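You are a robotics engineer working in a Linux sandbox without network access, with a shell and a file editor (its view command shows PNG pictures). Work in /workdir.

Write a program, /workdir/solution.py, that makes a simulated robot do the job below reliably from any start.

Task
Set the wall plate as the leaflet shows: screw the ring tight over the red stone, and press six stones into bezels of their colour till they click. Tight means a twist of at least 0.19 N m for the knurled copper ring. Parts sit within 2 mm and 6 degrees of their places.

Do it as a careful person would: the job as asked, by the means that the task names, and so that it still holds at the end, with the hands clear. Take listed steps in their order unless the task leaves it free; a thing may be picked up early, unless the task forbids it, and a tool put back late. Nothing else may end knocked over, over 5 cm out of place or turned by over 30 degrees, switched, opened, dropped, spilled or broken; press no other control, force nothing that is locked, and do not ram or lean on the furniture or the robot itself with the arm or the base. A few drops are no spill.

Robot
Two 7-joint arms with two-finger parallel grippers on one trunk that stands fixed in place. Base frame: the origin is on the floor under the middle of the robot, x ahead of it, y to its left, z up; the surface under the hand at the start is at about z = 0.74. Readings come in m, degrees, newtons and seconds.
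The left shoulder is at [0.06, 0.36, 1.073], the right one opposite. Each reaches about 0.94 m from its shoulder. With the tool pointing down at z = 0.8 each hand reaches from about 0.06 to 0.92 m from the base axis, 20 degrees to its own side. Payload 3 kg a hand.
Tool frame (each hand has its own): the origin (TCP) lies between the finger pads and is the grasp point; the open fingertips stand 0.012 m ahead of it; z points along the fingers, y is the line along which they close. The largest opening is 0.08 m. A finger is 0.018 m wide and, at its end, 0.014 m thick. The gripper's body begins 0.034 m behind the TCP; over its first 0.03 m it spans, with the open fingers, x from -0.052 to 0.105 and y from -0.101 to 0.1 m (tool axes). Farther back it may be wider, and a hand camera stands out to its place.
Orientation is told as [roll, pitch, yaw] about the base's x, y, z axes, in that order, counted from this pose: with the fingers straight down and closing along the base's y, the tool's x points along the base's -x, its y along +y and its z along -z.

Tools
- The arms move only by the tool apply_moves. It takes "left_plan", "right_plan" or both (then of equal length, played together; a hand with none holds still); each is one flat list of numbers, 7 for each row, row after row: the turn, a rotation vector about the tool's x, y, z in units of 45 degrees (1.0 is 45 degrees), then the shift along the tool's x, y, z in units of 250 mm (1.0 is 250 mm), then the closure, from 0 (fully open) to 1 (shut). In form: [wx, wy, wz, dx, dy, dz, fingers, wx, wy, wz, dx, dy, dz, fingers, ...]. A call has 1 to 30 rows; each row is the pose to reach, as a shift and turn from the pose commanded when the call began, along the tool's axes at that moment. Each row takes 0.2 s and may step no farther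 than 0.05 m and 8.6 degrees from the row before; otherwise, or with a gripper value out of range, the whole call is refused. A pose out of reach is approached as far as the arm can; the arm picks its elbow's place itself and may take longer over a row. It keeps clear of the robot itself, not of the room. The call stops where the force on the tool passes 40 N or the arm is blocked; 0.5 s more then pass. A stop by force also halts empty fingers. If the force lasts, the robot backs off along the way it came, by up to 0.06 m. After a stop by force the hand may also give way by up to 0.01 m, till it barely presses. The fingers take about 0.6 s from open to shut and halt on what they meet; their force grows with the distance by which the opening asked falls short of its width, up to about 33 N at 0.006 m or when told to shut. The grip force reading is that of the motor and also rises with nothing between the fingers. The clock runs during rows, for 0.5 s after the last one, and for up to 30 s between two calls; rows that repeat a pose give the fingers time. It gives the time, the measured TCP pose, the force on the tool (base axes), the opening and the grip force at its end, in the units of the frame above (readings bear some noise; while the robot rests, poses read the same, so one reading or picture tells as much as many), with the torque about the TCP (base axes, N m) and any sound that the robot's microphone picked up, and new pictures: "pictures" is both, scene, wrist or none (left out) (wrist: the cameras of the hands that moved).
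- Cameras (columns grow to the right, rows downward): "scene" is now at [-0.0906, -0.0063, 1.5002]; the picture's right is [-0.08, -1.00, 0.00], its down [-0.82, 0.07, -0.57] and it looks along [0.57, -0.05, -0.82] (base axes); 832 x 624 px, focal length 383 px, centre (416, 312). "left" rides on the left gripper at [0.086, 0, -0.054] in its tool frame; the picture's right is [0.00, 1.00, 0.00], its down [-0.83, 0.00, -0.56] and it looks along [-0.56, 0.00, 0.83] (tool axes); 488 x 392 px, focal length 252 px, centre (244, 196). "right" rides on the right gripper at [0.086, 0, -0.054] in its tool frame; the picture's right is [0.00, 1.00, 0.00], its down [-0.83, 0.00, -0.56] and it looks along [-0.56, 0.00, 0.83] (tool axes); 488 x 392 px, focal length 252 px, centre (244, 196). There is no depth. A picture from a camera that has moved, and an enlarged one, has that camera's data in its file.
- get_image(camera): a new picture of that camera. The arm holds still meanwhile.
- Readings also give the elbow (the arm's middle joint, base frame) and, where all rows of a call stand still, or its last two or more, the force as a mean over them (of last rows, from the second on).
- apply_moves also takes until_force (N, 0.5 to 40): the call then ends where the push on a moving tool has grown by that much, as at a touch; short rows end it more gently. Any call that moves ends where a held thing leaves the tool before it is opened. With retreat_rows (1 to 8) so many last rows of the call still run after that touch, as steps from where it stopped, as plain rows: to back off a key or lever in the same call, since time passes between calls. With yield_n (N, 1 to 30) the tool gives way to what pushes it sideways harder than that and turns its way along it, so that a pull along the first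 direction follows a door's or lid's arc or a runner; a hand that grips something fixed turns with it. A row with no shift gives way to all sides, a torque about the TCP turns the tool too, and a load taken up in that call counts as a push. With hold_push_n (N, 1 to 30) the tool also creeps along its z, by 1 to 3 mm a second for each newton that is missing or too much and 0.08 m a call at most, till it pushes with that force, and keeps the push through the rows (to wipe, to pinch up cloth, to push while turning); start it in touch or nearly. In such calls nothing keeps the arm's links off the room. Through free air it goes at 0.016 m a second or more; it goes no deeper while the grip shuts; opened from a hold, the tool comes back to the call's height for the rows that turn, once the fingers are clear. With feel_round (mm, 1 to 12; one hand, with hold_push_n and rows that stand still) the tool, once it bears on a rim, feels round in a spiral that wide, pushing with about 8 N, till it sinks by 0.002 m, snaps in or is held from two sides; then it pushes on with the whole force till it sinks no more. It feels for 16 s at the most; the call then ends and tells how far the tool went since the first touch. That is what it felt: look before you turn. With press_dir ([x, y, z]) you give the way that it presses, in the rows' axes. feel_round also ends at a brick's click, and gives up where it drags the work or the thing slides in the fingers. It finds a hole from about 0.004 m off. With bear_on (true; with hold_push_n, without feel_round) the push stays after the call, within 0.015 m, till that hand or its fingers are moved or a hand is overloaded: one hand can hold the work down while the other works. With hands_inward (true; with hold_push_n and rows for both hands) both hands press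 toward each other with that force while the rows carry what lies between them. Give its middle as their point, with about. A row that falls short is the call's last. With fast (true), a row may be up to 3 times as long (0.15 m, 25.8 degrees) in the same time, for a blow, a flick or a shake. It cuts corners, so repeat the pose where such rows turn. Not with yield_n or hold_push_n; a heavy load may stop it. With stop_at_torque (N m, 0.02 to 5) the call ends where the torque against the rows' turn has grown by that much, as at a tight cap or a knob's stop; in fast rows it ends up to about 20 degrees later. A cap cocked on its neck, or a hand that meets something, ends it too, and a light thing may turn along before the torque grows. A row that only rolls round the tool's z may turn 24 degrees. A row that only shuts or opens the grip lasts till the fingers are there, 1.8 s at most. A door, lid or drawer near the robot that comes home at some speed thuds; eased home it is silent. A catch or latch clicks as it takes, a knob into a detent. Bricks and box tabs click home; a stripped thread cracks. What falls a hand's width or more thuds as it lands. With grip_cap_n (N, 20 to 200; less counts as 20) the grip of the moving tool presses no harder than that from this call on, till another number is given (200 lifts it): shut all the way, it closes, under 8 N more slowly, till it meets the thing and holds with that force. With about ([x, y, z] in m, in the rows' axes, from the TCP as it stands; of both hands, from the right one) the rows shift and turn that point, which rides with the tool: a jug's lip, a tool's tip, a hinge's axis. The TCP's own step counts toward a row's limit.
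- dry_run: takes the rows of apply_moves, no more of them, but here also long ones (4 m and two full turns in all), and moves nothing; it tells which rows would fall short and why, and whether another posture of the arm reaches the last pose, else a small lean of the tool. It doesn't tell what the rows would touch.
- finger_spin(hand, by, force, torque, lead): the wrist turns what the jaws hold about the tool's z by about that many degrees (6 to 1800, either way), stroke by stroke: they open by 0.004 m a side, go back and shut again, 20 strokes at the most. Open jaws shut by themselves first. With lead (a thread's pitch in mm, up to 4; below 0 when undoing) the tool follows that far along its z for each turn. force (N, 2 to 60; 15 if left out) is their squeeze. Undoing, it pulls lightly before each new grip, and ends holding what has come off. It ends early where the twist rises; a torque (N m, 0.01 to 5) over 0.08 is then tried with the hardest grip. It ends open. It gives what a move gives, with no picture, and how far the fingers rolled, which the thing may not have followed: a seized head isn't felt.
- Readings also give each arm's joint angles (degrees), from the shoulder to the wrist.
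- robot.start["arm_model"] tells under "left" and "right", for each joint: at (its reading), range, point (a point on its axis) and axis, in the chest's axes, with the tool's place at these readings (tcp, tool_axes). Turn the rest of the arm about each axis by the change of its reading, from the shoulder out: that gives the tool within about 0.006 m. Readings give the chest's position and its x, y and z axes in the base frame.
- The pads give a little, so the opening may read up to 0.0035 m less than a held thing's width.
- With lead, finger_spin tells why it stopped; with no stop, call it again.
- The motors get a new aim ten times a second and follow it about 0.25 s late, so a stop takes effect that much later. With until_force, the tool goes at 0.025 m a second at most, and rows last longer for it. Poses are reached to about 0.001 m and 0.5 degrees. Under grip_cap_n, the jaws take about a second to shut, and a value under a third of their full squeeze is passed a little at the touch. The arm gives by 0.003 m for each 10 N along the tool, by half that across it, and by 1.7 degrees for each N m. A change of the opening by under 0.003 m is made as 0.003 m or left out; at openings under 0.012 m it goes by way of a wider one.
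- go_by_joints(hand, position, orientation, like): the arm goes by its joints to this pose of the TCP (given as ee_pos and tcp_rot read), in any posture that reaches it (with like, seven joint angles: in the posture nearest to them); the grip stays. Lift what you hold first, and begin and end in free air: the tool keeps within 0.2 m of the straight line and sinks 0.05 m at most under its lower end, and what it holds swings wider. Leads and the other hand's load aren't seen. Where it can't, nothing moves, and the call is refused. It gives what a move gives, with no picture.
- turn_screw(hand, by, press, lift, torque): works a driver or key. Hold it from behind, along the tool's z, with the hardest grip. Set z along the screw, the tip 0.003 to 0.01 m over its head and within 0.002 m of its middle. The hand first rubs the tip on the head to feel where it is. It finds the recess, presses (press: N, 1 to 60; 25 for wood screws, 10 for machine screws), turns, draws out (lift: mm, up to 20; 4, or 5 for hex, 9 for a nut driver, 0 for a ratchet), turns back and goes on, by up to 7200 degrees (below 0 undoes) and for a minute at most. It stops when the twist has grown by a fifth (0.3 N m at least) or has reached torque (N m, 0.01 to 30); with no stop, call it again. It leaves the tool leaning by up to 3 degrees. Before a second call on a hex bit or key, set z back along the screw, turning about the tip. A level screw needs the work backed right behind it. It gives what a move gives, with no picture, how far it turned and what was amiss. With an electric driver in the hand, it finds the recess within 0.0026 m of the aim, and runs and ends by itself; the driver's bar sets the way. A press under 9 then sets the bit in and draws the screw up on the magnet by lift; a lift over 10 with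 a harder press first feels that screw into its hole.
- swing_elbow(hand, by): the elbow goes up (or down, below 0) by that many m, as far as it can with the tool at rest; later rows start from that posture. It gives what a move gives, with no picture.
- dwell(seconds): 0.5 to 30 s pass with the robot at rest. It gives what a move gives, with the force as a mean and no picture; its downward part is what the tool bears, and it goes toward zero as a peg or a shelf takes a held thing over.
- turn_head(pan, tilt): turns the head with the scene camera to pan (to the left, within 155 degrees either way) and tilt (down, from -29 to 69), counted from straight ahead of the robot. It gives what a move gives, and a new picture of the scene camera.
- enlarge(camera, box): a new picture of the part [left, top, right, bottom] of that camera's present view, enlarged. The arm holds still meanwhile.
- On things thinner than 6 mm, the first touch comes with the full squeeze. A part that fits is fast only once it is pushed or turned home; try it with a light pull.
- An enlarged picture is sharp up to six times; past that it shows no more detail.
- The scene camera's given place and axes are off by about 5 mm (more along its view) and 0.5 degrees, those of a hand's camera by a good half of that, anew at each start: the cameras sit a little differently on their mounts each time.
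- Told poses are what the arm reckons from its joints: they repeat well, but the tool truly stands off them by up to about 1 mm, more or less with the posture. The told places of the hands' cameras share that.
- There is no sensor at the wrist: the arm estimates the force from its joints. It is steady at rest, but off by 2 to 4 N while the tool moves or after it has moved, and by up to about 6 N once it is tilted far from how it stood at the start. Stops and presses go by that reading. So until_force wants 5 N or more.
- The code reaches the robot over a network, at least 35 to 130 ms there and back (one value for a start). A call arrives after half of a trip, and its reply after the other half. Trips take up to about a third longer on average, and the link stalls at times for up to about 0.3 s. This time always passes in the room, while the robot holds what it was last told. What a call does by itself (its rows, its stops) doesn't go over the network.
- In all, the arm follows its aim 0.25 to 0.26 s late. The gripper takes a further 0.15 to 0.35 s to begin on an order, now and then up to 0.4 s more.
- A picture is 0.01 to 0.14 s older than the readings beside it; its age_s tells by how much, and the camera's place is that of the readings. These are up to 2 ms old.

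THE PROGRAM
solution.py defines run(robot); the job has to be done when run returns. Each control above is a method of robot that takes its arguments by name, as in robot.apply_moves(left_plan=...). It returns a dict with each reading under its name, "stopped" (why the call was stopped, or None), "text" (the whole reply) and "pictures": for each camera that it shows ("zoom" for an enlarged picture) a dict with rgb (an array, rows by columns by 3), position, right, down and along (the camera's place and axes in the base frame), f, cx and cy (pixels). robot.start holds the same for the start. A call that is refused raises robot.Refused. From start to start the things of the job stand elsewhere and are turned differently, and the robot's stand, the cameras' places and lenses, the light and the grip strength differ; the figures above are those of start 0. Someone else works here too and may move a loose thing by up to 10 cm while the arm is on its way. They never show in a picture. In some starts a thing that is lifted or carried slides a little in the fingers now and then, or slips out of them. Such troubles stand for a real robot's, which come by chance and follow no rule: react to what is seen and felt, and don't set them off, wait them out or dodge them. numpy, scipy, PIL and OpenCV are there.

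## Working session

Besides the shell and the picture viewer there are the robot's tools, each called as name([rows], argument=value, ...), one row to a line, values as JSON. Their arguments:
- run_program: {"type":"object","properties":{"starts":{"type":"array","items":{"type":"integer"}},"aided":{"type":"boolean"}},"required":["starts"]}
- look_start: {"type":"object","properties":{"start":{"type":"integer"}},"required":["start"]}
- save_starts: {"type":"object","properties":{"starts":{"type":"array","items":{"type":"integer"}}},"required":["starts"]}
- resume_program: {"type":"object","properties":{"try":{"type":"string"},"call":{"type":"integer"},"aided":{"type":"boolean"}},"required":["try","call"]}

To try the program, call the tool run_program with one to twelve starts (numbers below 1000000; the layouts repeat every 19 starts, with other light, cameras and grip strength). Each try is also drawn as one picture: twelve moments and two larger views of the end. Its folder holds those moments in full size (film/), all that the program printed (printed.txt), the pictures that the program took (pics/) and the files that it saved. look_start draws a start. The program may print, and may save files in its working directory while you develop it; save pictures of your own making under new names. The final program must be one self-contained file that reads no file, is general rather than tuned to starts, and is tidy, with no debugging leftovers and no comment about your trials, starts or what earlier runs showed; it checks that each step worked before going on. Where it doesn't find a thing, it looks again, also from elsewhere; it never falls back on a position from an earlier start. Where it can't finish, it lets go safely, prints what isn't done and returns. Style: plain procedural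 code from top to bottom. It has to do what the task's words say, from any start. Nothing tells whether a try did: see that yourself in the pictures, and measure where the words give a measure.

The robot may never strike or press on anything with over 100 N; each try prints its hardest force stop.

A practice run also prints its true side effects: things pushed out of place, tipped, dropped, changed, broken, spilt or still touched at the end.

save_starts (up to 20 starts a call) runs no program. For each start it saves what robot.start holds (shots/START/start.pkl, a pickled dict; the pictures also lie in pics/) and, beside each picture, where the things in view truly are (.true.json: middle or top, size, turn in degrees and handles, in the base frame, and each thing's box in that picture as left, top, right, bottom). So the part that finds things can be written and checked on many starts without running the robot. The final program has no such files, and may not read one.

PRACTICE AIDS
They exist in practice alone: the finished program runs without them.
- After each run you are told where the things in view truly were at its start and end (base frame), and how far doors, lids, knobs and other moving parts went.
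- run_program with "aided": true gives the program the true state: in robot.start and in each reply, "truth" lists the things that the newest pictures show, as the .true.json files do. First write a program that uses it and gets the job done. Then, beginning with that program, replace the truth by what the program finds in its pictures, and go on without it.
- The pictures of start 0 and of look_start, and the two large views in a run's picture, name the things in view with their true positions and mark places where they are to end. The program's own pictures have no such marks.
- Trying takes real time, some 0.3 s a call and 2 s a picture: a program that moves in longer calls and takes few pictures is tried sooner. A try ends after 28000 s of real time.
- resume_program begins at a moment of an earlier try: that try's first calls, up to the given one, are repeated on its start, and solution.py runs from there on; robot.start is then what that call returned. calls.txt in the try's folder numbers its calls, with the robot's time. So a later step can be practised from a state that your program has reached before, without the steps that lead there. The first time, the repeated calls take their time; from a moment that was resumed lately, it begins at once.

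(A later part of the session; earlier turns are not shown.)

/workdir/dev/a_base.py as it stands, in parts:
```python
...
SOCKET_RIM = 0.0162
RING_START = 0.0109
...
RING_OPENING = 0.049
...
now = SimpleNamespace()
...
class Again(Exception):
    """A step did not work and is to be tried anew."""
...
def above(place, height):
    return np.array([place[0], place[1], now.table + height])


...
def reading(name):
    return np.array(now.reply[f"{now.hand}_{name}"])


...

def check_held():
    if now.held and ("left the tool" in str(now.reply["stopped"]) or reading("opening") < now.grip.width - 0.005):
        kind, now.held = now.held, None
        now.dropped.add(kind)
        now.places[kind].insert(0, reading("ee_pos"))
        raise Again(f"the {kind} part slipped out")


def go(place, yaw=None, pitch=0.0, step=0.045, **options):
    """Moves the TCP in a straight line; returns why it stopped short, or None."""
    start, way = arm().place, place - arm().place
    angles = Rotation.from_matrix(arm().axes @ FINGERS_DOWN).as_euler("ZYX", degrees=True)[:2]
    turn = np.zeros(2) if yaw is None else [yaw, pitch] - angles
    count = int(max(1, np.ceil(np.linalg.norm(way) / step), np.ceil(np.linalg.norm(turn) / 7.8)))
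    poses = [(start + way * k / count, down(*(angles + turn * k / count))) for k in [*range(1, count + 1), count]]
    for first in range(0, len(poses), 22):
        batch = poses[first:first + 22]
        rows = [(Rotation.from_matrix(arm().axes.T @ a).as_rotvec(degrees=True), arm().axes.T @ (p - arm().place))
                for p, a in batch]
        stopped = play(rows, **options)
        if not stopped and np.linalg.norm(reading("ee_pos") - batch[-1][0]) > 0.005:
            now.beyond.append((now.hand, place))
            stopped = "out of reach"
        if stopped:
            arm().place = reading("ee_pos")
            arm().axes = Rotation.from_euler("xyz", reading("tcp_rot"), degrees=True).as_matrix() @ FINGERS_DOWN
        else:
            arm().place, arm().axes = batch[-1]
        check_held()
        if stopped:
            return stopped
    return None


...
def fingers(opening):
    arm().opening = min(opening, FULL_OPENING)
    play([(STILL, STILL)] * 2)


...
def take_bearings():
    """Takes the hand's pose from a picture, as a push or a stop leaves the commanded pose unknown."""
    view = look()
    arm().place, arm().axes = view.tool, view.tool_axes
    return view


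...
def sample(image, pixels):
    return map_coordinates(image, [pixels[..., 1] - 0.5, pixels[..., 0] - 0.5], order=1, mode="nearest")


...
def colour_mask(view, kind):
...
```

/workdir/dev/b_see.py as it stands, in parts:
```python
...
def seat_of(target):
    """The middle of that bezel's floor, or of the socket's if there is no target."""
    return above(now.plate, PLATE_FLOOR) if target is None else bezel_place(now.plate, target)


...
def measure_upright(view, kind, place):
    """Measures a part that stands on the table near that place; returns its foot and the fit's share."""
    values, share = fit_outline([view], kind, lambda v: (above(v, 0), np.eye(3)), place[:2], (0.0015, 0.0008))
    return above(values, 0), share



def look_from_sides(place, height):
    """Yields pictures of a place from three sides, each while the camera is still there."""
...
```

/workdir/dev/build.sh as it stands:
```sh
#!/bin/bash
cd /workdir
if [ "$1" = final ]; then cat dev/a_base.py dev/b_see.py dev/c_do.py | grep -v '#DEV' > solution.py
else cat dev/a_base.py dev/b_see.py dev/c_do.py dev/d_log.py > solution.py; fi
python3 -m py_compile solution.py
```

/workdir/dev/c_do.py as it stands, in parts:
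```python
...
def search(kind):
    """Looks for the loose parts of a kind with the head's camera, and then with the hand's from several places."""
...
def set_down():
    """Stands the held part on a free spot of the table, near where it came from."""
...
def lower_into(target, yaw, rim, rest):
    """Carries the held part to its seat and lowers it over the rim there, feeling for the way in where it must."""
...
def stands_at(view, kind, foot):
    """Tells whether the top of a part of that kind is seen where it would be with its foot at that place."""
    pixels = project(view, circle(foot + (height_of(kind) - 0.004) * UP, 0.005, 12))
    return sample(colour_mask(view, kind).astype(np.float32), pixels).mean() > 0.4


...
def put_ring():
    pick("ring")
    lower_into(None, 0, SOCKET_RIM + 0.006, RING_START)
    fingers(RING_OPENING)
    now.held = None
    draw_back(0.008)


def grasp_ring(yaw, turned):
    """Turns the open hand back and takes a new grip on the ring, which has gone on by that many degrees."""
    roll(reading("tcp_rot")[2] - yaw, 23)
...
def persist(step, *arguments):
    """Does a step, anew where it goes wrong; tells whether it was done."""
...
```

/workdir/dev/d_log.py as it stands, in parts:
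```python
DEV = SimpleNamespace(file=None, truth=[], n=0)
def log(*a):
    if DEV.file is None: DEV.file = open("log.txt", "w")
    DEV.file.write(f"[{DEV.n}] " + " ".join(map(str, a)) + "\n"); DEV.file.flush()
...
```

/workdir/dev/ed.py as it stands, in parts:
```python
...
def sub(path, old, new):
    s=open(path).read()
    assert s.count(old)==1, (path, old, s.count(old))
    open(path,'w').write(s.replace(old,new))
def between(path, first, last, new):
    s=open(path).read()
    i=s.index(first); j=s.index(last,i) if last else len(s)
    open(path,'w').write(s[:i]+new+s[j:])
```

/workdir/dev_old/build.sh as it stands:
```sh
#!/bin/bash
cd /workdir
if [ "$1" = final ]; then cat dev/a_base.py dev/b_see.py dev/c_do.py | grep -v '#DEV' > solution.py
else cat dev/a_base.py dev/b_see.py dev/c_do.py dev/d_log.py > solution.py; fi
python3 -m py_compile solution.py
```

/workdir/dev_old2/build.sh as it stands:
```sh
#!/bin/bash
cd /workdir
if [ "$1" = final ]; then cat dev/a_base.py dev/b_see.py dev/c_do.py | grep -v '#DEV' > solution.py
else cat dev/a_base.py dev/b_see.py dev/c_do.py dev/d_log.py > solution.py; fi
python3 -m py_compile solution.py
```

```bash
cd /workdir && cat dev/c_do.py | tail -n +421; cat dev/d_log.py; cat dev/x2.py; cat dev/ed.py
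```

```text
# ---------------------------------------------------------------- the job

def clear_hand():
    """Leaves the working hand empty and over everything on the table."""
    check_held()
    if now.held:
        set_down()
    elif reading("ee_pos")[2] < now.table + 0.04:
        let_go()


def persist(step, *arguments):
    """Does a step, anew where it goes wrong; tells whether it was done."""
    for attempt in range(10):
        try:
            if attempt:
                clear_hand()
            step(*arguments)
            return True
        except (Again, now.robot.Refused) as trouble:
            print(f"Trouble: {trouble}.")
            log("AGAIN", trouble)  #DEV
        except Stuck as trouble:
            print(f"Giving up: {trouble}.")
            break
    return False


def begin(robot):
    now.robot, now.reply, now.sounds = robot, robot.start, ""
    now.table, now.table_felt = NOMINAL_TABLE, False
    now.plate, now.places, now.filled, now.held = None, {}, set(), None
    now.turned, now.twists, now.beyond = 0.0, [], []
    now.dropped, now.tried_yaws, now.seen_at = set(), [], {kind: [] for kind in PARTS}
    now.gains = {camera: np.ones(3) for camera in ("scene", "left", "right")}
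    now.mounts = {camera: np.zeros(6) for camera in ("scene", "left", "right")}
    now.arms = {}
    for hand in SIDE:
        view = make_view(robot.start["pictures"][hand], hand)
        now.arms[hand] = SimpleNamespace(place=view.tool, axes=view.tool_axes, opening=FULL_OPENING, calibrated=False)


def look_round():
    for now.hand in ("left", "right"):
        park()
    survey()


def finish():
    clear_hand()
    park()


def run(robot):
    begin(robot)
    steps = [("find the plate", look_round), ("set the red stone", set_red), ("put the ring on", put_ring),
             ("screw the ring tight", screw_ring)]
    steps += [(f"set a {BEZEL_COLOURS[target]} stone", set_stone, target) for target in (0, 3, 1, 4, 2, 5)]
    while steps and persist(*steps[0][1:]):
        steps.pop(0)
    if not persist(finish):
        print("The hand could not be taken clear.")
    print("Not done: " + "; ".join(step[0] for step in steps) + "." if steps else "Done.")


DEV = SimpleNamespace(file=None, truth=[], n=0)
def log(*a):
    if DEV.file is None: DEV.file = open("log.txt", "w")
    DEV.file.write(f"[{DEV.n}] " + " ".join(map(str, a)) + "\n"); DEV.file.flush()
def log_reply(n, options):
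    r = now.reply; h = now.hand; DEV.n += 1
    if DEV.n > 1500: raise SystemExit("call budget")
    more = {k: v for k, v in r.items() if not k.startswith(("left_", "right_", "left ", "right ", "chest", "head", "clock", "text", "pictures", "truth", "stopped", "stops so"))}
    log(f"  . t={r['clock']} {h[0]} n={n} p={r[h+'_ee_pos']} r={r[h+'_tcp_rot']} F={r[h+'_wrist_force']} Tz={r[h+'_ft_torque'][2]} o={r[h+'_opening']} g={r[h+'_grip_force']} e={[round(v,2) for v in r[h+'_elbow']]}", options or "", more or "", (r["stopped"] or "")[:75])
def log_picture(r):
    DEV.n += 1
    if r.get("truth"): DEV.truth = r["truth"]
def truth_of(kind, place):
    ts = [t for t in DEV.truth if kind + " " in t["name"] + " " and "leaflet" not in t["name"]]
    if not ts: return ""
    t = min(ts, key=lambda t: np.linalg.norm(np.array(t["centre"]) - place))
    return f"TRUE {t['centre']} d={np.round((np.array(t['centre']) - place) * 1e3, 1).tolist()} yaw {t.get('yaw')} tilt {t.get('tilt')}"

def drop(kind, off, pitch=0, yaw=0):
    now.dropped.discard(kind)
    pick(kind)
    travel(above(now.plate, CARRY_HEIGHT) + [*off, 0], yaw, pitch, step=0.03)
    now.held = None
    fingers(0.06)
    now.dropped.add(kind); now.places[kind].insert(0, reading("ee_pos"))
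    rise(0.1); look()
    log("DROPPED", kind, np.round(off, 3), pitch, truth_of(kind, reading("ee_pos") - [0, 0, 0.09]), "plate", np.round(now.plate, 3))

def trial(kind, off, pitch=0, yaw=0):
    try:
        drop(kind, off, pitch, yaw)
    except Again as e:
        log("AGAIN in drop", e); persist(clear_hand); return
    ok = persist(recover, kind)
    if ok: now.dropped.discard(kind)
    look(); log("RECOVERED", ok, truth_of(kind, reading("ee_pos") - [0, 0, 0.09]))

def run(robot):
    begin(robot)
    rng = np.random.default_rng(int(robot.start["right_ee_pos"][0] * 1e4))
    def spot():
        return np.sqrt(rng.uniform(0, 1)) * 0.08 * heading(rng.uniform(0, 360))[:2]
    persist(look_round)
    trial("red", spot(), 0, rng.uniform(-40, 40))
    persist(set_red)
    for _ in range(4):
        trial("ring", rng.uniform(0.007, 0.013) * heading(rng.uniform(0, 360))[:2])
    if persist(put_ring) and persist(screw_ring):
        for target in (0, 3, 1, 4, 2, 5):
            trial(BEZEL_COLOURS[target], spot())
            if not persist(set_stone, target): break
    persist(finish)
A,B,C='/workdir/dev/a_base.py','/workdir/dev/b_see.py','/workdir/dev/c_do.py'
def sub(path, old, new):
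    s=open(path).read()
    assert s.count(old)==1, (path, old, s.count(old))
    open(path,'w').write(s.replace(old,new))
def between(path, first, last, new):
    s=open(path).read()
    i=s.index(first); j=s.index(last,i) if last else len(s)
    open(path,'w').write(s[:i]+new+s[j:])
```

```bash
cd /workdir && cp -r dev dev_old3 && cat > dev/t.py <<'EOF'
from ed import *
between(A, 'def check_held():', 'def go(place', '''def check_held():
    """Notices a part that has left the fingers or has swung round between them."""
    if now.held and ("left the tool" in str(now.reply["stopped"]) or reading("opening") < now.grip.width - 0.005):
        kind = now.held
        now.dropped.add(kind)
        fingers(0.0)
        now.grip.width = reading("opening")
        if now.grip.width < 0.006:
            now.held = None
            now.places[kind].insert(0, reading("ee_pos"))
        raise Again(f"the {kind} part slipped")


''')
sub(C, '''    lower_into(None, 0, SOCKET_RIM + 0.006, RING_START)
    fingers(RING_OPENING)
''', '''    lower_into(None, 0, SOCKET_RIM + 0.006, RING_START)
    if not stands_at(take_bearings(), "red", seat_of(None)):
        set_down()
        now.dropped.add("red")
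        persist(set_red)
        raise Again("the red stone had left the socket")
    fingers(RING_OPENING)
''')
sub(C, '''    return sample(colour_mask(view, kind).astype(np.float32), pixels).mean() > 0.4
''', '''    log("stands", kind, round(sample(colour_mask(view, kind).astype(np.float32), pixels).mean(), 2))  #DEV
    return sample(colour_mask(view, kind).astype(np.float32), pixels).mean() > 0.4
''')
sub(B, '''    return above(values, 0), share



''', '''    return above(values, 0), share


''')
EOF
python3 dev/t.py && dev/build.sh && cat dev/sum.py && ls
```

```text
import sys,re,glob
for pat in sys.argv[1:]:
  for d in sorted(glob.glob('/workdir/runs/'+pat),key=lambda s:int(s.split('start')[-1])):
    try: L=open(d+'/log.txt').read().splitlines()
    except OSError: continue
    g=max([float(x) for l in L for x in re.findall(r' g=([\d.]+)',l)] or [0])
    print('==',d.split('/')[-1],'grip',g,'left' if any(' l n=' in l for l in L[6:]) else '')
    pressed=[];low=[];prev=None;tl=''
    for l in L:
        if 'AGAIN' in l or 'thud' in l or 'crack' in l or 'passed its' in l or 'blocked' in l: print('  ',l[:60], l[-110:] if len(l)>60 else '')
        if '] pressed' in l: pressed.append(l.split('pressed')[1].strip())
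        if '] lowered' in l: low.append(l.split('foot')[1].strip())
        if '] tighten' in l: tl=l.split('tighten')[1][:70]
        if '] calibrate' in l and float(l.split('[')[-1].split()[1])>0.6: print('  ',l[:150])
        if '] sight' in l: prev=None
        if '] in hand' in l:
            v=[float(x) for x in re.search(r'in hand \[(.*?)\] ([\d.]+)',l).expand(r'\1 \2').split()]
            if prev and (abs(v[0]-prev[0])>0.4 or v[2]<prev[2]-0.3): print('   slide',prev,l[:160])
            prev=v
    print('   low',' '.join(low),'| pressed',','.join(pressed),'| ring',tl)
__pycache__
dev
dev_old
dev_old2
dev_old3
pics
runs
shots
solution.py
start0
v
```

run_program(starts=[19,20,21,22,23,24])

```text
start 19: the program ran to its end; ended at 340 s after 289 calls; force stops 0; side effects: none; picture: runs/019_start19/film.png
truly, at the start (base frame, m): engraved wall plate middle [0.511, -0.102, 0.748], turned -84.0 degrees; large red stone middle [0.372, 0.069, 0.752], turned 44.0 degrees; teal stone middle [0.287, -0.076, 0.749], turned -89.0 degrees; blue stone middle [0.389, -0.123, 0.749], turned 11.0 degrees; green stone middle [0.55, 0.125, 0.749], turned -24.0 degrees; teal stone middle [0.385, -0.18, 0.749], turned 104.0 degrees; blue stone middle [0.464, 0.066, 0.749], turned 170.0 degrees; green stone middle [0.436, -0.286, 0.749], turned 160.0 degrees; knurled copper ring middle [0.378, -0.007, 0.746], turned -168.0 degrees; polish flask middle [0.625, -0.417, 0.787], turned -90.0 degrees; yellow stone middle [0.485, -0.255, 0.749], turned -90.0 degrees; brown mailer right back ear middle [0.46, 0.243, 0.741], turned to 0.0 degrees (shut 90.0, open 0.0); brown mailer right lid wing middle [0.542, 0.251, 0.741], turned to 0.0 degrees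 (shut 90.0, open 0.0); rouge stick middle [0.625, -0.497, 0.775], turned -90.0 degrees; brown mailer right outer wall middle [0.38, 0.231, 0.741], turned to -0.0 degrees (shut 90.0, open 0.0); brown mailer right wall top middle [0.38, 0.197, 0.741], turned to -0.0 degrees (shut 90.0, open 0.0)
truly, at the end (base frame, m): engraved wall plate middle [0.511, -0.102, 0.748], turned -84.0 degrees; large red stone middle [0.512, -0.102, 0.759], turned 75.0 degrees; teal stone middle [0.506, -0.05, 0.756], turned -139.0 degrees; blue stone middle [0.464, -0.081, 0.756], turned 12.0 degrees; green stone middle [0.554, -0.072, 0.756], turned -4.0 degrees; teal stone middle [0.517, -0.154, 0.756], turned 54.0 degrees; blue stone middle [0.559, -0.123, 0.756], turned 170.0 degrees; green stone middle [0.469, -0.133, 0.756], turned -130.0 degrees; knurled copper ring middle [0.511, -0.102, 0.753], turned 73.0 degrees; polishing caddy middle [0.42, -0.547, 0.758], turned -90.0 degrees; brown mailer left inner wall middle [0.38, 0.526, 0.741], turned to -0.0 degrees (shut 90.0, open 0.0); brown mailer left wall top middle [0.38, 0.493, 0.741], turned to -0.0 degrees (shut 90.0, open 0.0); brown mailer left front ear middle [0.299, 0.448, 0.741], turned to -0.0 degrees (shut 90.0, open 0.0); brown mailer left outer wall middle [0.38, 0.459, 0.741], turned to -0.0 degrees (shut 90.0, open 0.0); brown mailer left back ear middle [0.46, 0.448, 0.741], turned to 0.0 degrees (shut 90.0, open 0.0); brown mailer front wall middle [0.298, 0.345, 0.741], turned to 0.0 degrees (shut 90.0, open 0.0)
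truly, parts that move: brown mailer right back ear turns from 90 (shut) to 0 (open) degrees: 0 at the start, 0 to 0 on the way, 0 at the end; brown mailer right lid wing turns from 90 (shut) to 0 (open) degrees: 0 at the start, 0 to 0 on the way, 0 at the end; brown mailer right outer wall turns from 90 (shut) to 0 (open) degrees: -0 at the start, -0 to -0 on the way, -0 at the end; brown mailer right wall top turns from 90 (shut) to 0 (open) degrees: -0 at the start, -0 to -0 on the way, -0 at the end; brown mailer left inner wall turns from 90 (shut) to 0 (open) degrees: -0 at the start, -0 to -0 on the way, -0 at the end; brown mailer left wall top turns from 90 (shut) to 0 (open) degrees: -0 at the start, -0 to -0 on the way, -0 at the end; brown mailer left front ear turns from 90 (shut) to 0 (open) degrees: -0 at the start, -0 to -0 on the way, -0 at the end; brown mailer left outer wall turns from 90 (shut) to 0 (open) degrees: -0 at the start, -0 to -0 on the way, -0 at the end
Trouble: the ring part has moved.
Done.

start 20: the program ran to its end; ended at 357 s after 290 calls; force stops 1, the hardest at 40 N; side effects: none; picture: runs/019_start20/film.png
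truly, at the start (base frame, m): engraved wall plate middle [0.553, -0.079, 0.748], turned -87.0 degrees; large red stone middle [0.423, -0.082, 0.752], turned 101.0 degrees; teal stone middle [0.483, 0.116, 0.749], turned 152.0 degrees; blue stone middle [0.555, 0.042, 0.749], turned 33.0 degrees; green stone middle [0.42, 0.041, 0.749], turned -139.0 degrees; teal stone middle [0.397, 0.114, 0.749], turned 7.0 degrees; blue stone middle [0.401, -0.035, 0.749], turned -157.0 degrees; green stone middle [0.611, -0.241, 0.749], turned 99.0 degrees; knurled copper ring middle [0.378, -0.177, 0.746], turned 98.0 degrees; round brass pill case middle [0.66, 0.19, 0.749], turned -90.0 degrees; polish flask middle [0.675, -0.367, 0.787], turned -90.0 degrees; white stone middle [0.605, 0.065, 0.749], turned -90.0 degrees; rouge stick middle [0.675, -0.447, 0.775], turned -90.0 degrees; brown mailer right lid wing middle [0.593, 0.301, 0.741], turned to 0.0 degrees (shut 90.0, open 0.0); yellow stone middle [0.535, -0.205, 0.749], turned -90.0 degrees; wall plate leaflet middle [0.795, -0.055, 0.873], turned -91.0 degrees
truly, at the end (base frame, m): engraved wall plate middle [0.553, -0.078, 0.748], turned -87.0 degrees; large red stone middle [0.553, -0.078, 0.759], turned 101.0 degrees; teal stone middle [0.556, -0.13, 0.756], turned 97.0 degrees; blue stone middle [0.6, -0.101, 0.756], turned 34.0 degrees; green stone middle [0.51, -0.106, 0.756], turned -138.0 degrees; teal stone middle [0.551, -0.026, 0.756], turned -37.0 degrees; blue stone middle [0.507, -0.054, 0.756], turned -157.0 degrees; green stone middle [0.597, -0.049, 0.756], turned 169.0 degrees; knurled copper ring middle [0.553, -0.078, 0.753], turned 162.0 degrees; brown mailer left front ear middle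 [0.349, 0.497, 0.741], turned to -0.0 degrees (shut 90.0, open 0.0); brown mailer left inner wall middle [0.43, 0.576, 0.741], turned to -0.0 degrees (shut 90.0, open 0.0); brown mailer left wall top middle [0.43, 0.543, 0.741], turned to -0.0 degrees (shut 90.0, open 0.0); brown mailer left outer wall middle [0.43, 0.509, 0.741], turned to -0.0 degrees (shut 90.0, open 0.0); polishing caddy middle [0.47, -0.497, 0.758], turned -90.0 degrees; brown mailer front wall middle [0.348, 0.395, 0.741], turned to 0.0 degrees (shut 90.0, open 0.0); brown mailer middle [0.43, 0.395, 0.741], turned -90.0 degrees
truly, parts that move: brown mailer right lid wing turns from 90 (shut) to 0 (open) degrees: 0 at the start, 0 to 0 on the way, 0 at the end; brown mailer right inner wall turns from 90 (shut) to 0 (open) degrees: -0 at the start, -0 to -0 on the way, -0 at the end; brown mailer right wall top turns from 90 (shut) to 0 (open) degrees: -0 at the start, -0 to -0 on the way, -0 at the end; brown mailer right outer wall turns from 90 (shut) to 0 (open) degrees: -0 at the start, -0 to -0 on the way, -0 at the end; brown mailer right back ear turns from 90 (shut) to 0 (open) degrees: 0 at the start, 0 to 0 on the way, 0 at the end; brown mailer left front ear turns from 90 (shut) to 0 (open) degrees: -0 at the start, -0 to -0 on the way, -0 at the end; brown mailer left wall top turns from 90 (shut) to 0 (open) degrees: -0 at the start, -0 to -0 on the way, -0 at the end; brown mailer left inner wall turns from 90 (shut) to 0 (open) degrees: -0 at the start, -0 to -0 on the way, -0 at the end
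Trouble: the teal part was missed.
Done.

start 21: the program ran to its end; ended at 323 s after 269 calls; force stops 0; side effects: none; picture: runs/019_start21/film.png
truly, at the start (base frame, m): engraved wall plate middle [0.447, 0.001, 0.748], turned -92.0 degrees; large red stone middle [0.355, 0.159, 0.752], turned 134.0 degrees; teal stone middle [0.275, 0.14, 0.749], turned 30.0 degrees; blue stone middle [0.369, -0.123, 0.749], turned 26.0 degrees; green stone middle [0.326, 0.085, 0.749], turned 143.0 degrees; teal stone middle [0.281, 0.037, 0.749], turned -176.0 degrees; blue stone middle [0.537, -0.176, 0.749], turned -114.0 degrees; green stone middle [0.368, -0.176, 0.749], turned -45.0 degrees; knurled copper ring middle [0.316, -0.097, 0.746], turned -7.0 degrees; yellow stone middle [0.485, -0.155, 0.749], turned -90.0 degrees; polish flask middle [0.625, -0.317, 0.787], turned -90.0 degrees; rouge stick middle [0.625, -0.397, 0.775], turned -90.0 degrees; round brass pill case middle [0.61, 0.24, 0.749], turned -90.0 degrees; wall plate leaflet middle [0.7, -0.01, 0.873], turned -89.0 degrees; white stone middle [0.555, 0.115, 0.749], turned -90.0 degrees; brown mailer right lid wing middle [0.542, 0.351, 0.741], turned to 0.0 degrees (shut 90.0, open 0.0)
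truly, at the end (base frame, m): engraved wall plate middle [0.449, 0.001, 0.748], turned -91.0 degrees; large red stone middle [0.449, 0.001, 0.759], turned 134.0 degrees; teal stone middle [0.448, -0.051, 0.756], turned 49.0 degrees; blue stone middle [0.493, -0.026, 0.756], turned 96.0 degrees; green stone middle [0.494, 0.026, 0.756], turned 143.0 degrees; teal stone middle [0.45, 0.053, 0.756], turned 143.0 degrees; blue stone middle [0.404, 0.028, 0.756], turned -126.0 degrees; green stone middle [0.403, -0.024, 0.756], turned -45.0 degrees; knurled copper ring middle [0.449, 0.001, 0.753], turned -25.0 degrees; brown mailer left front ear middle [0.299, 0.548, 0.741], turned to -0.0 degrees (shut 90.0, open 0.0); brown mailer left outer wall middle [0.38, 0.559, 0.741], turned to -0.0 degrees (shut 90.0, open 0.0); brown mailer left wall top middle [0.38, 0.593, 0.741], turned to -0.0 degrees (shut 90.0, open 0.0); polishing caddy middle [0.42, -0.447, 0.758], turned -90.0 degrees; brown mailer left inner wall middle [0.38, 0.626, 0.741], turned to -0.0 degrees (shut 90.0, open 0.0); brown mailer front wall middle [0.298, 0.445, 0.741], turned to 0.0 degrees (shut 90.0, open 0.0); brown mailer middle [0.38, 0.445, 0.741], turned -90.0 degrees
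truly, parts that move: brown mailer right lid wing turns from 90 (shut) to 0 (open) degrees: 0 at the start, 0 to 0 on the way, 0 at the end; brown mailer right inner wall turns from 90 (shut) to 0 (open) degrees: -0 at the start, -0 to -0 on the way, -0 at the end; brown mailer left front ear turns from 90 (shut) to 0 (open) degrees: -0 at the start, -0 to -0 on the way, -0 at the end; brown mailer left outer wall turns from 90 (shut) to 0 (open) degrees: -0 at the start, -0 to -0 on the way, -0 at the end; brown mailer left wall top turns from 90 (shut) to 0 (open) degrees: -0 at the start, -0 to -0 on the way, -0 at the end; brown mailer left inner wall turns from 90 (shut) to 0 (open) degrees: -0 at the start, -0 to -0 on the way, -0 at the end; brown mailer front wall turns from 90 (shut) to 0 (open) degrees: 0 at the start, 0 to 0 on the way, 0 at the end; brown mailer left back ear turns from 90 (shut) to 0 (open) degrees: 0 at the start, 0 to 0 on the way, 0 at the end
Done.

start 22: the program ran to its end; ended at 342 s after 274 calls; force stops 0; side effects: none; picture: runs/019_start22/film.png
truly, at the start (base frame, m): engraved wall plate middle [0.485, -0.02, 0.748], turned -90.0 degrees; large red stone middle [0.362, 0.122, 0.752], turned 83.0 degrees; teal stone middle [0.339, 0.075, 0.749], turned -38.0 degrees; blue stone middle [0.532, -0.178, 0.749], turned -70.0 degrees; green stone middle [0.38, 0.047, 0.749], turned 1.0 degrees; teal stone middle [0.559, -0.131, 0.749], turned 1.0 degrees; blue stone middle [0.283, -0.05, 0.749], turned 93.0 degrees; green stone middle [0.411, -0.128, 0.749], turned -13.0 degrees; knurled copper ring middle [0.32, -0.11, 0.746], turned 75.0 degrees; yellow stone middle [0.485, -0.155, 0.749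], turned -90.0 degrees; white stone middle [0.555, 0.115, 0.749], turned -90.0 degrees; polish flask middle [0.625, -0.317, 0.787], turned -90.0 degrees; round brass pill case middle [0.61, 0.24, 0.749], turned -90.0 degrees; brown mailer right inner wall middle [0.38, 0.264, 0.741], turned to -0.0 degrees (shut 90.0, open 0.0); brown mailer right wall top middle [0.38, 0.297, 0.741], turned to -0.0 degrees (shut 90.0, open 0.0); brown mailer right back ear middle [0.46, 0.343, 0.741], turned to 0.0 degrees (shut 90.0, open 0.0)
truly, at the end (base frame, m): engraved wall plate middle [0.484, -0.02, 0.748], turned -90.0 degrees; large red stone middle [0.485, -0.019, 0.759], turned 33.0 degrees; teal stone middle [0.485, 0.032, 0.756], turned -93.0 degrees; blue stone middle [0.529, -0.046, 0.756], turned -61.0 degrees; green stone middle [0.439, -0.045, 0.756], turned 1.0 degrees; teal stone middle [0.484, -0.072, 0.756], turned -64.0 degrees; blue stone middle [0.439, 0.007, 0.756], turned 104.0 degrees; green stone middle [0.53, 0.006, 0.756], turned 57.0 degrees; knurled copper ring middle [0.484, -0.02, 0.753], turned 97.0 degrees; brown mailer left outer wall middle [0.38, 0.559, 0.741], turned to -0.0 degrees (shut 90.0, open 0.0); brown mailer left wall top middle [0.38, 0.593, 0.741], turned to -0.0 degrees (shut 90.0, open 0.0); brown mailer left inner wall middle [0.38, 0.626, 0.741], turned to -0.0 degrees (shut 90.0, open 0.0); polishing caddy middle [0.42, -0.447, 0.758], turned -90.0 degrees; brown mailer front wall middle [0.298, 0.445, 0.741], turned to 0.0 degrees (shut 90.0, open 0.0); brown mailer middle [0.38, 0.445, 0.741], turned -90.0 degrees; brown mailer left back ear middle [0.46, 0.548, 0.741], turned to 0.0 degrees (shut 90.0, open 0.0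)
truly, parts that move: brown mailer right inner wall turns from 90 (shut) to 0 (open) degrees: -0 at the start, -0 to -0 on the way, -0 at the end; brown mailer right wall top turns from 90 (shut) to 0 (open) degrees: -0 at the start, -0 to -0 on the way, -0 at the end; brown mailer right back ear turns from 90 (shut) to 0 (open) degrees: 0 at the start, 0 to 0 on the way, 0 at the end; brown mailer left front ear turns from 90 (shut) to 0 (open) degrees: -0 at the start, -0 to -0 on the way, -0 at the end; brown mailer left outer wall turns from 90 (shut) to 0 (open) degrees: -0 at the start, -0 to -0 on the way, -0 at the end; brown mailer left wall top turns from 90 (shut) to 0 (open) degrees: -0 at the start, -0 to -0 on the way, -0 at the end; brown mailer left inner wall turns from 90 (shut) to 0 (open) degrees: -0 at the start, -0 to -0 on the way, -0 at the end; brown mailer front wall turns from 90 (shut) to 0 (open) degrees: 0 at the start, 0 to 0 on the way, 0 at the end
Done.

start 23: the program ran to its end; ended at 405 s after 326 calls; force stops 0; side effects: none; picture: runs/019_start23/film.png
truly, at the start (base frame, m): engraved wall plate middle [0.5, -0.141, 0.748], turned -87.0 degrees; large red stone middle [0.362, -0.062, 0.752], turned -3.0 degrees; teal stone middle [0.273, -0.008, 0.749], turned -90.0 degrees; blue stone middle [0.355, -0.219, 0.749], turned -177.0 degrees; green stone middle [0.267, -0.265, 0.749], turned -57.0 degrees; teal stone middle [0.318, -0.29, 0.749], turned 11.0 degrees; blue stone middle [0.435, 0.08, 0.749], turned 95.0 degrees; green stone middle [0.561, -0.267, 0.749], turned 108.0 degrees; knurled copper ring middle [0.342, -0.156, 0.746], turned -21.0 degrees; polish flask middle [0.625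, -0.417, 0.787], turned -90.0 degrees; rouge stick middle [0.625, -0.497, 0.775], turned -90.0 degrees; round brass pill case middle [0.61, 0.14, 0.749], turned -90.0 degrees; polishing caddy middle [0.42, -0.547, 0.758], turned -90.0 degrees; yellow stone middle [0.485, -0.255, 0.749], turned -90.0 degrees; wall plate leaflet middle [0.76, -0.082, 0.873], turned -87.0 degrees; brown mailer right lid wing middle [0.542, 0.251, 0.741], turned to 0.0 degrees (shut 90.0, open 0.0)
truly, at the end (base frame, m): engraved wall plate middle [0.576, -0.161, 0.748], turned -86.0 degrees; large red stone middle [0.576, -0.162, 0.759], turned -7.0 degrees; teal stone middle [0.579, -0.213, 0.756], turned -140.0 degrees; blue stone middle [0.623, -0.184, 0.756], turned -107.0 degrees; green stone middle [0.619, -0.133, 0.756], turned -58.0 degrees; teal stone middle [0.573, -0.11, 0.756], turned 22.0 degrees; blue stone middle [0.529, -0.138, 0.756], turned 99.0 degrees; green stone middle [0.533, -0.19, 0.756], turned 37.0 degrees; knurled copper ring middle [0.576, -0.161, 0.753], turned -12.0 degrees; polishing caddy middle [0.42, -0.547, 0.758], turned -90.0 degrees; brown mailer left inner wall middle [0.38, 0.526, 0.741], turned to -0.0 degrees (shut 90.0, open 0.0); brown mailer left wall top middle [0.38, 0.493, 0.741], turned to -0.0 degrees (shut 90.0, open 0.0); brown mailer left front ear middle [0.299, 0.448, 0.741], turned to -0.0 degrees (shut 90.0, open 0.0); brown mailer left outer wall middle [0.38, 0.459, 0.741], turned to -0.0 degrees (shut 90.0, open 0.0); brown mailer left back ear middle [0.46, 0.448, 0.741], turned to 0.0 degrees (shut 90.0, open 0.0); brown mailer front wall middle [0.298, 0.345, 0.741], turned to 0.0 degrees (shut 90.0, open 0.0)
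truly, parts that move: brown mailer right lid wing turns from 90 (shut) to 0 (open) degrees: 0 at the start, 0 to 0 on the way, 0 at the end; brown mailer right back ear turns from 90 (shut) to 0 (open) degrees: 0 at the start, 0 to 0 on the way, 0 at the end; brown mailer right inner wall turns from 90 (shut) to 0 (open) degrees: -0 at the start, -0 to -0 on the way, -0 at the end; brown mailer right wall top turns from 90 (shut) to 0 (open) degrees: -0 at the start, -0 to -0 on the way, -0 at the end; brown mailer left inner wall turns from 90 (shut) to 0 (open) degrees: -0 at the start, -0 to -0 on the way, -0 at the end; brown mailer left wall top turns from 90 (shut) to 0 (open) degrees: -0 at the start, -0 to -0 on the way, -0 at the end; brown mailer left front ear turns from 90 (shut) to 0 (open) degrees: -0 at the start, -0 to -0 on the way, -0 at the end; brown mailer left outer wall turns from 90 (shut) to 0 (open) degrees: -0 at the start, -0 to -0 on the way, -0 at the end
Trouble: the plate is not where it was.
Trouble: the teal part slid between the fingers.
Done.

start 24: the program ran to its end; ended at 386 s after 326 calls; force stops 0; side effects: none; picture: runs/019_start24/film.png
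truly, at the start (base frame, m): engraved wall plate middle [0.46, 0.028, 0.748], turned -113.0 degrees; large red stone middle [0.284, 0.049, 0.752], turned -10.0 degrees; teal stone middle [0.443, 0.176, 0.749], turned 114.0 degrees; blue stone middle [0.331, -0.133, 0.749], turned -152.0 degrees; green stone middle [0.604, -0.127, 0.749], turned 8.0 degrees; teal stone middle [0.326, -0.025, 0.749], turned 121.0 degrees; blue stone middle [0.386, 0.179, 0.749], turned -62.0 degrees; green stone middle [0.593, 0.067, 0.749], turned -4.0 degrees; knurled copper ring middle [0.287, 0.16, 0.746], turned 32.0 degrees; polish flask middle [0.625, -0.267, 0.787], turned -90.0 degrees; rouge stick middle [0.625, -0.347, 0.775], turned -90.0 degrees; brown mailer right back ear middle [0.46, 0.393, 0.741], turned to 0.0 degrees (shut 90.0, open 0.0); brown mailer right wall top middle [0.38, 0.347, 0.741], turned to -0.0 degrees (shut 90.0, open 0.0); brown mailer right inner wall middle [0.38, 0.314, 0.741], turned to -0.0 degrees (shut 90.0, open 0.0); brown mailer right outer wall middle [0.38, 0.381, 0.741], turned to -0.0 degrees (shut 90.0, open 0.0); brown mailer right lid wing middle [0.542, 0.401, 0.741], turned to 0.0 degrees (shut 90.0, open 0.0)
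truly, at the end (base frame, m): engraved wall plate middle [0.413, 0.058, 0.748], turned -113.0 degrees; large red stone middle [0.413, 0.058, 0.759], turned -2.0 degrees; teal stone middle [0.393, 0.01, 0.756], turned 149.0 degrees; blue stone middle [0.382, 0.099, 0.756], turned -88.0 degrees; green stone middle [0.465, 0.065, 0.756], turned 9.0 degrees; teal stone middle [0.433, 0.106, 0.756], turned 155.0 degrees; blue stone middle [0.445, 0.017, 0.756], turned -52.0 degrees; green stone middle [0.362, 0.051, 0.756], turned 6.0 degrees; knurled copper ring middle [0.413, 0.058, 0.753], turned -9.0 degrees; brown mailer left front ear middle [0.299, 0.598, 0.741], turned to -0.0 degrees (shut 90.0, open 0.0); brown mailer front wall middle [0.298, 0.495, 0.741], turned to 0.0 degrees (shut 90.0, open 0.0); brown mailer left outer wall middle [0.38, 0.609, 0.741], turned to -0.0 degrees (shut 90.0, open 0.0); brown mailer middle [0.38, 0.495, 0.741], turned -90.0 degrees; brown mailer left wall top middle [0.38, 0.643, 0.741], turned to -0.0 degrees (shut 90.0, open 0.0); brown mailer left inner wall middle [0.38, 0.676, 0.741], turned to -0.0 degrees (shut 90.0, open 0.0); polishing caddy middle [0.42, -0.397, 0.758], turned -90.0 degrees
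truly, parts that move: brown mailer right back ear turns from 90 (shut) to 0 (open) degrees: 0 at the start, 0 to 0 on the way, 0 at the end; brown mailer right wall top turns from 90 (shut) to 0 (open) degrees: -0 at the start, -0 to -0 on the way, -0 at the end; brown mailer right inner wall turns from 90 (shut) to 0 (open) degrees: -0 at the start, -0 to -0 on the way, -0 at the end; brown mailer right outer wall turns from 90 (shut) to 0 (open) degrees: -0 at the start, -0 to -0 on the way, -0 at the end; brown mailer right lid wing turns from 90 (shut) to 0 (open) degrees: 0 at the start, 0 to 0 on the way, 0 at the end; brown mailer left front ear turns from 90 (shut) to 0 (open) degrees: -0 at the start, -0 to -0 on the way, -0 at the end; brown mailer front wall turns from 90 (shut) to 0 (open) degrees: 0 at the start, 0 to 0 on the way, 0 at the end; brown mailer left outer wall turns from 90 (shut) to 0 (open) degrees: -0 at the start, -0 to -0 on the way, -0 at the end
Trouble: the plate is not where it was.
Trouble: the red part slid between the fingers.
Trouble: the blue part slid between the fingers.
Done.
```

```bash
cd /workdir && python3 dev/sum.py '019_*'; for s in 19 20 21 22 23 24; do echo -n "$s: "; grep -h '] stands' runs/019_start$s/log.txt | awk '{printf "%s=%s ", $3, $4}'; echo; done; grep -n -B9 -A3 'AGAIN' runs/019_start20/log.txt | cut -c1-210
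```

```text
== 019_start19 grip 25.7 
   [51] AGAIN the ring part has moved 
   low 14.3 10.4 10.3 10.2 8.1 8.3 8.3 7.7 | pressed snap -0.6,snap -0.8,snap -0.7,snap -0.5,snap -0.7,snap -0.6 | ring  1113 [0.29 0.12 0.22 0.42] loose -0.015 0.7649
== 019_start20 grip 29.5 
   [152] AGAIN the teal part was missed 
   [282]   . t=349.1 r n=5 p=[0.5978, -0.0499, 0.7781] r=[0.1,  old_push_n': 25} {'heard': 'snap'} stopped in row 3 (right hand): the force on the tool passed its limit at 40
   low 7.0 10.7 9.8 8.0 8.3 8.5 9.8 8.3 | pressed snap -0.6,snap -0.4,snap -0.5,snap -0.5,snap -0.5,snap -0.3 | ring  1100 [0.17 0.3  0.28] loose 0.1 0.7647
== 019_start21 grip 32.6 
   low 6.8 10.2 8.2 8.3 8.0 9.7 8.1 7.9 | pressed snap -0.3,snap -0.2,snap -0.3,snap -0.3,snap -0.4,snap -0.4 | ring  1107 [0.23 0.37 0.44] loose 0.07 0.7648
== 019_start22 grip 23.8 
   low 7.1 10.6 8.3 8.3 8.5 8.1 10.1 8.1 | pressed snap -0.3,snap -0.6,snap -0.4,snap -0.6,snap -0.6,snap -0.6 | ring  1112 [0.15 0.12 0.14 0.22 0.12 0.2  0.3  0.32] loose -0.04 0.7641
== 019_start23 grip 25.8 left
   [20] AGAIN the plate is not where it was 
   slide [-0.29, -0.67, 0.78] [174] in hand [ 1.49 -0.55] 0.74  opening 0.0184
   [174] AGAIN the teal part slid between the fingers 
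   low 7.1 10.7 10.2 8.3 8.1 8.0 8.3 8.1 | pressed snap -0.5,snap -0.4,snap -0.2,snap -0.3,snap 0.0,snap -0.3 | ring  1091 [0.14 0.07 0.18 0.12 0.22 0.24 0.3 ] loose 0.03 0.7639
== 019_start24 grip 25.7 
   [17] AGAIN the plate is not where it was 
   slide [-0.05, 0.09, 0.76] [49] in hand [ 3.69 -0.48] 0.47  opening 0.0216
   [49] AGAIN the red part slid between the fingers 
   slide [-0.37, 0.07, 0.76] [217] in hand [3.54 0.05] 0.57  opening 0.0177
   [217] AGAIN the blue part slid between the fingers 
   low 7.1 10.6 8.3 8.0 10.2 8.1 9.7 8.1 | pressed snap -0.3,snap -0.2,snap -0.2,snap -0.5,snap -0.4,snap -0.4 | ring  1119 [0.44 0.5  0.39] loose -0.1 0.7643
19: red=0.92 red=0.95 teal=0.93 teal=1.0 blue=0.94 blue=0.95 green=0.92 green=0.95 
20: red=0.92 red=0.89 teal=1.0 teal=1.0 blue=0.96 blue=0.96 green=1.0 green=0.97 
21: red=0.92 red=0.89 teal=1.0 teal=1.0 blue=0.92 blue=0.88 green=0.95 green=0.94 
22: red=0.92 red=0.69 teal=1.0 teal=1.0 blue=0.99 blue=1.0 green=0.94 green=0.92 
23: red=0.92 red=0.91 teal=1.0 teal=1.0 blue=0.95 blue=0.92 green=1.0 green=0.87 
24: red=0.92 red=0.86 teal=1.0 teal=1.0 blue=0.96 blue=0.88 green=0.86 green=0.93 
153-[142] pressed snap -0.6
154-[143]   . t=194.7 r n=2 p=[0.5509, -0.0263, 0.8059] r=[0.0, -0.1, -55.2] F=[2.1, 0.8, -0.7] Tz=0.06 o=0.0 g=20.5 e=[0.24, -0.2, 1.3]   
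155-[145]   . t=196.0 r n=3 p=[0.5508, -0.0258, 0.8405] r=[0.0, -0.1, -55.1] F=[1.1, -0.3, -0.8] Tz=0.04 o=0.04 g=0.0 e=[0.23, -0.21, 1.31]   
156-[146]   . t=198.5 r n=9 p=[0.4953, 0.1167, 0.8406] r=[0.1, 0.1, 0.0] F=[1.2, 0.1, -1.2] Tz=0.11 o=0.04 g=0.2 e=[0.23, -0.18, 1.29]   
157-[148] sight teal [0.4831 0.1162 0.74  ] rough [ 0.52 -0.23] 0.97 
158-[149]   . t=200.1 r n=3 p=[0.4828, 0.1172, 0.7881] r=[0.0, -0.3, 0.0] F=[2.3, 1.1, -0.9] Tz=0.16 o=0.032 g=0.3 e=[0.24, -0.17, 1.27]   
159-[150] hover 0 [-0.34  0.05]
160-[151]   . t=202.3 r n=7 p=[0.4827, 0.1169, 0.7587] r=[0.0, -0.3, -0.1] F=[1.3, 0.5, -0.2] Tz=0.12 o=0.032 g=0.0 e=[0.25, -0.16, 1.25] {'until_force': 9}  
161-[152]   . t=203.7 r n=2 p=[0.4827, 0.1169, 0.7586] r=[0.0, -0.3, -0.1] F=[1.4, 0.5, -0.2] Tz=0.12 o=0.0 g=22.7 e=[0.25, -0.16, 1.25]   
162:[152] AGAIN the teal part was missed
163-[153]   . t=204.9 r n=2 p=[0.4827, 0.1169, 0.7586] r=[0.0, -0.3, -0.1] F=[1.4, 0.4, -0.2] Tz=0.11 o=0.0099 g=0.1 e=[0.25, -0.16, 1.25]   
164-[154]   . t=205.9 r n=2 p=[0.4828, 0.1168, 0.7991] r=[0.0, -0.3, -0.1] F=[1.7, 0.5, -1.2] Tz=0.06 o=0.0099 g=0.0 e=[0.23, -0.17, 1.27]   
165-[156]   . t=207.3 r n=3 p=[0.4825, 0.117, 0.8401] r=[0.0, -0.3, -0.1] F=[1.7, 0.5, -0.1] Tz=0.1 o=0.04 g=0.0 e=[0.22, -0.18, 1.29]   
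```

View /workdir/runs/019_start20/film.png

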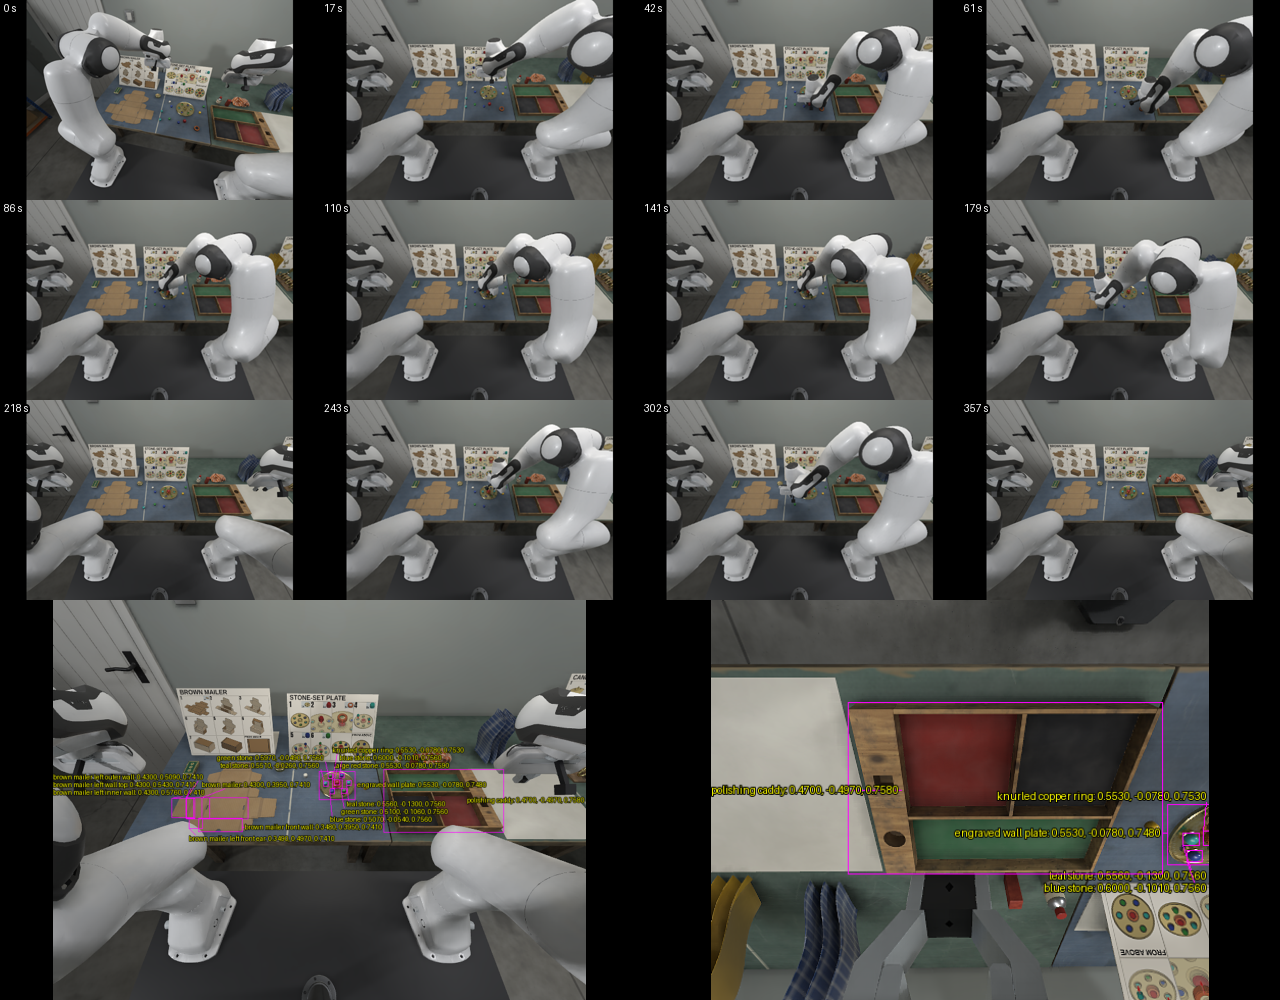

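```bash
cd /workdir && cat > dev/t.py <<'EOF'
import re
S={19:(-168,73,-84,-84),20:(98,162,-87,-87),21:(-7,-25,-92,-91),22:(75,97,-90,-90),23:(-21,-12,-87,-86),24:(32,-9,-113,-113)}
for s,(a,b,p0,p1) in S.items():
    L=open(f'/workdir/runs/019_start{s}/log.txt').read().splitlines()
    i=[k for k,l in enumerate(L) if '] stroke 0' in l][0]
    hov=[l for l in L[:i] if '] hover' in l][-1]
    Y=int(hov.split()[2])
    j=[k for k,l in enumerate(L) if '] tight ' in l][0]
    tz=[re.search(r'r=\[.*?, .*?, (.*?)\].*Tz=(\S+)',l).groups() for l in L[j-22:j] if ' Tz=' in l]
    print(s,'pick yaw',Y,'true turn',1080+((a-Y-b+180)%360-180), L[j].split(']')[1], ' '.join(f'{y}:{t}' for y,t in tz))
EOF
python3 dev/t.py; sed -n 165,185p runs/019_start20/log.txt | grep -v ' t=' | cut -c1-400; ls runs/019_start20
```

```text
19 pick yaw 80 true turn 1119  tight 1113   65.8:-0.05 63.8:-0.03 61.5:0.05 59.7:-0.01 29.5:-0.01 -0.2:-0.02 -30.5:-0.05 -45.8:-0.16 -47.2:0.27 -49.3:0.11 -51.0:0.2 -53.0:0.41 -55.9:0.45 -56.0:0.08 -56.4:-0.11
20 pick yaw -80 true turn 1096  tight 1100   -60.0:0.08 -60.0:0.04 -60.0:0.05 100.4:-0.01 99.8:0.13 99.8:0.13 69.7:0.14 39.7:0.16 9.9:0.02 -20.0:0.07 -36.7:-0.07 -38.2:0.27 -40.1:0.4 -41.8:0.38 -44.8:0.45 -44.8:0.12 -45.7:0.16
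21 pick yaw 0 true turn 1098  tight 1107   -59.7:0.11 -59.7:0.13 -59.7:0.06 100.2:0.04 99.8:0.14 99.8:0.14 69.8:0.13 39.8:0.07 9.6:0.04 -20.4:0.1 -43.8:-0.06 -44.8:0.3 -46.6:0.44 -48.5:0.51 -51.5:0.48 -51.5:0.11 -52.0:0.0
22 pick yaw -40 true turn 1098  tight 1112   10.2:0.1 -20.2:-0.14 -40.2:-0.08 -41.9:0.11 -43.7:0.08 -45.5:0.1 -47.6:0.18 -49.7:0.08 -51.4:0.16 -53.3:0.26 -55.3:0.28 -57.9:0.37 -58.1:-0.02 -59.1:-0.06
23 pick yaw 0 true turn 1071  tight 1091   69.7:0.04 39.6:0.16 9.7:0.03 -20.5:0.27 -22.6:0.17 -24.5:0.1 -26.5:0.21 -28.4:0.15 -30.2:0.25 -32.4:0.27 -34.5:0.33 -37.7:0.07 -37.6:0.05 -37.7:0.11
24 pick yaw 20 true turn 1101  tight 1119   69.8:-0.15 56.5:-0.19 54.6:-0.15 52.6:-0.12 50.8:-0.03 20.5:-0.07 -9.5:-0.05 -38.9:0.08 -58.2:-0.2 -59.1:0.34 -60.8:0.4 -62.8:0.29 -65.8:0.23 -65.8:-0.16 -66.8:-0.24
[164] survey [0.5453, -0.0769, 92.7541] {'red': [], 'ring': [], 'teal': [[0.382, 0.131, 0.749]], 'blue': [[0.395, -0.034, 0.749], [0.547, 0.043, 0.749]], 'green': [[0.414, 0.042, 0.749], [0.604, -0.239, 0.749]]}
[168] sight teal [0.3875 0.13   0.74  ] rough [0.47 0.28] 0.97 
[170] hover -10 [0.05 0.36]
[173] in hand [-0.75 -0.21] 0.74  opening 0.0182
[176] plate [0.5526, -0.0787, 92.883] moved [ 0.34 -0.17 -0.23] [2, 3, 4, 5] 0.17
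[178] in hand [-0.61 -0.09] 0.69  opening 0.0182
calls.txt
film
film.png
log.txt
pics
printed.txt
solution.py
```

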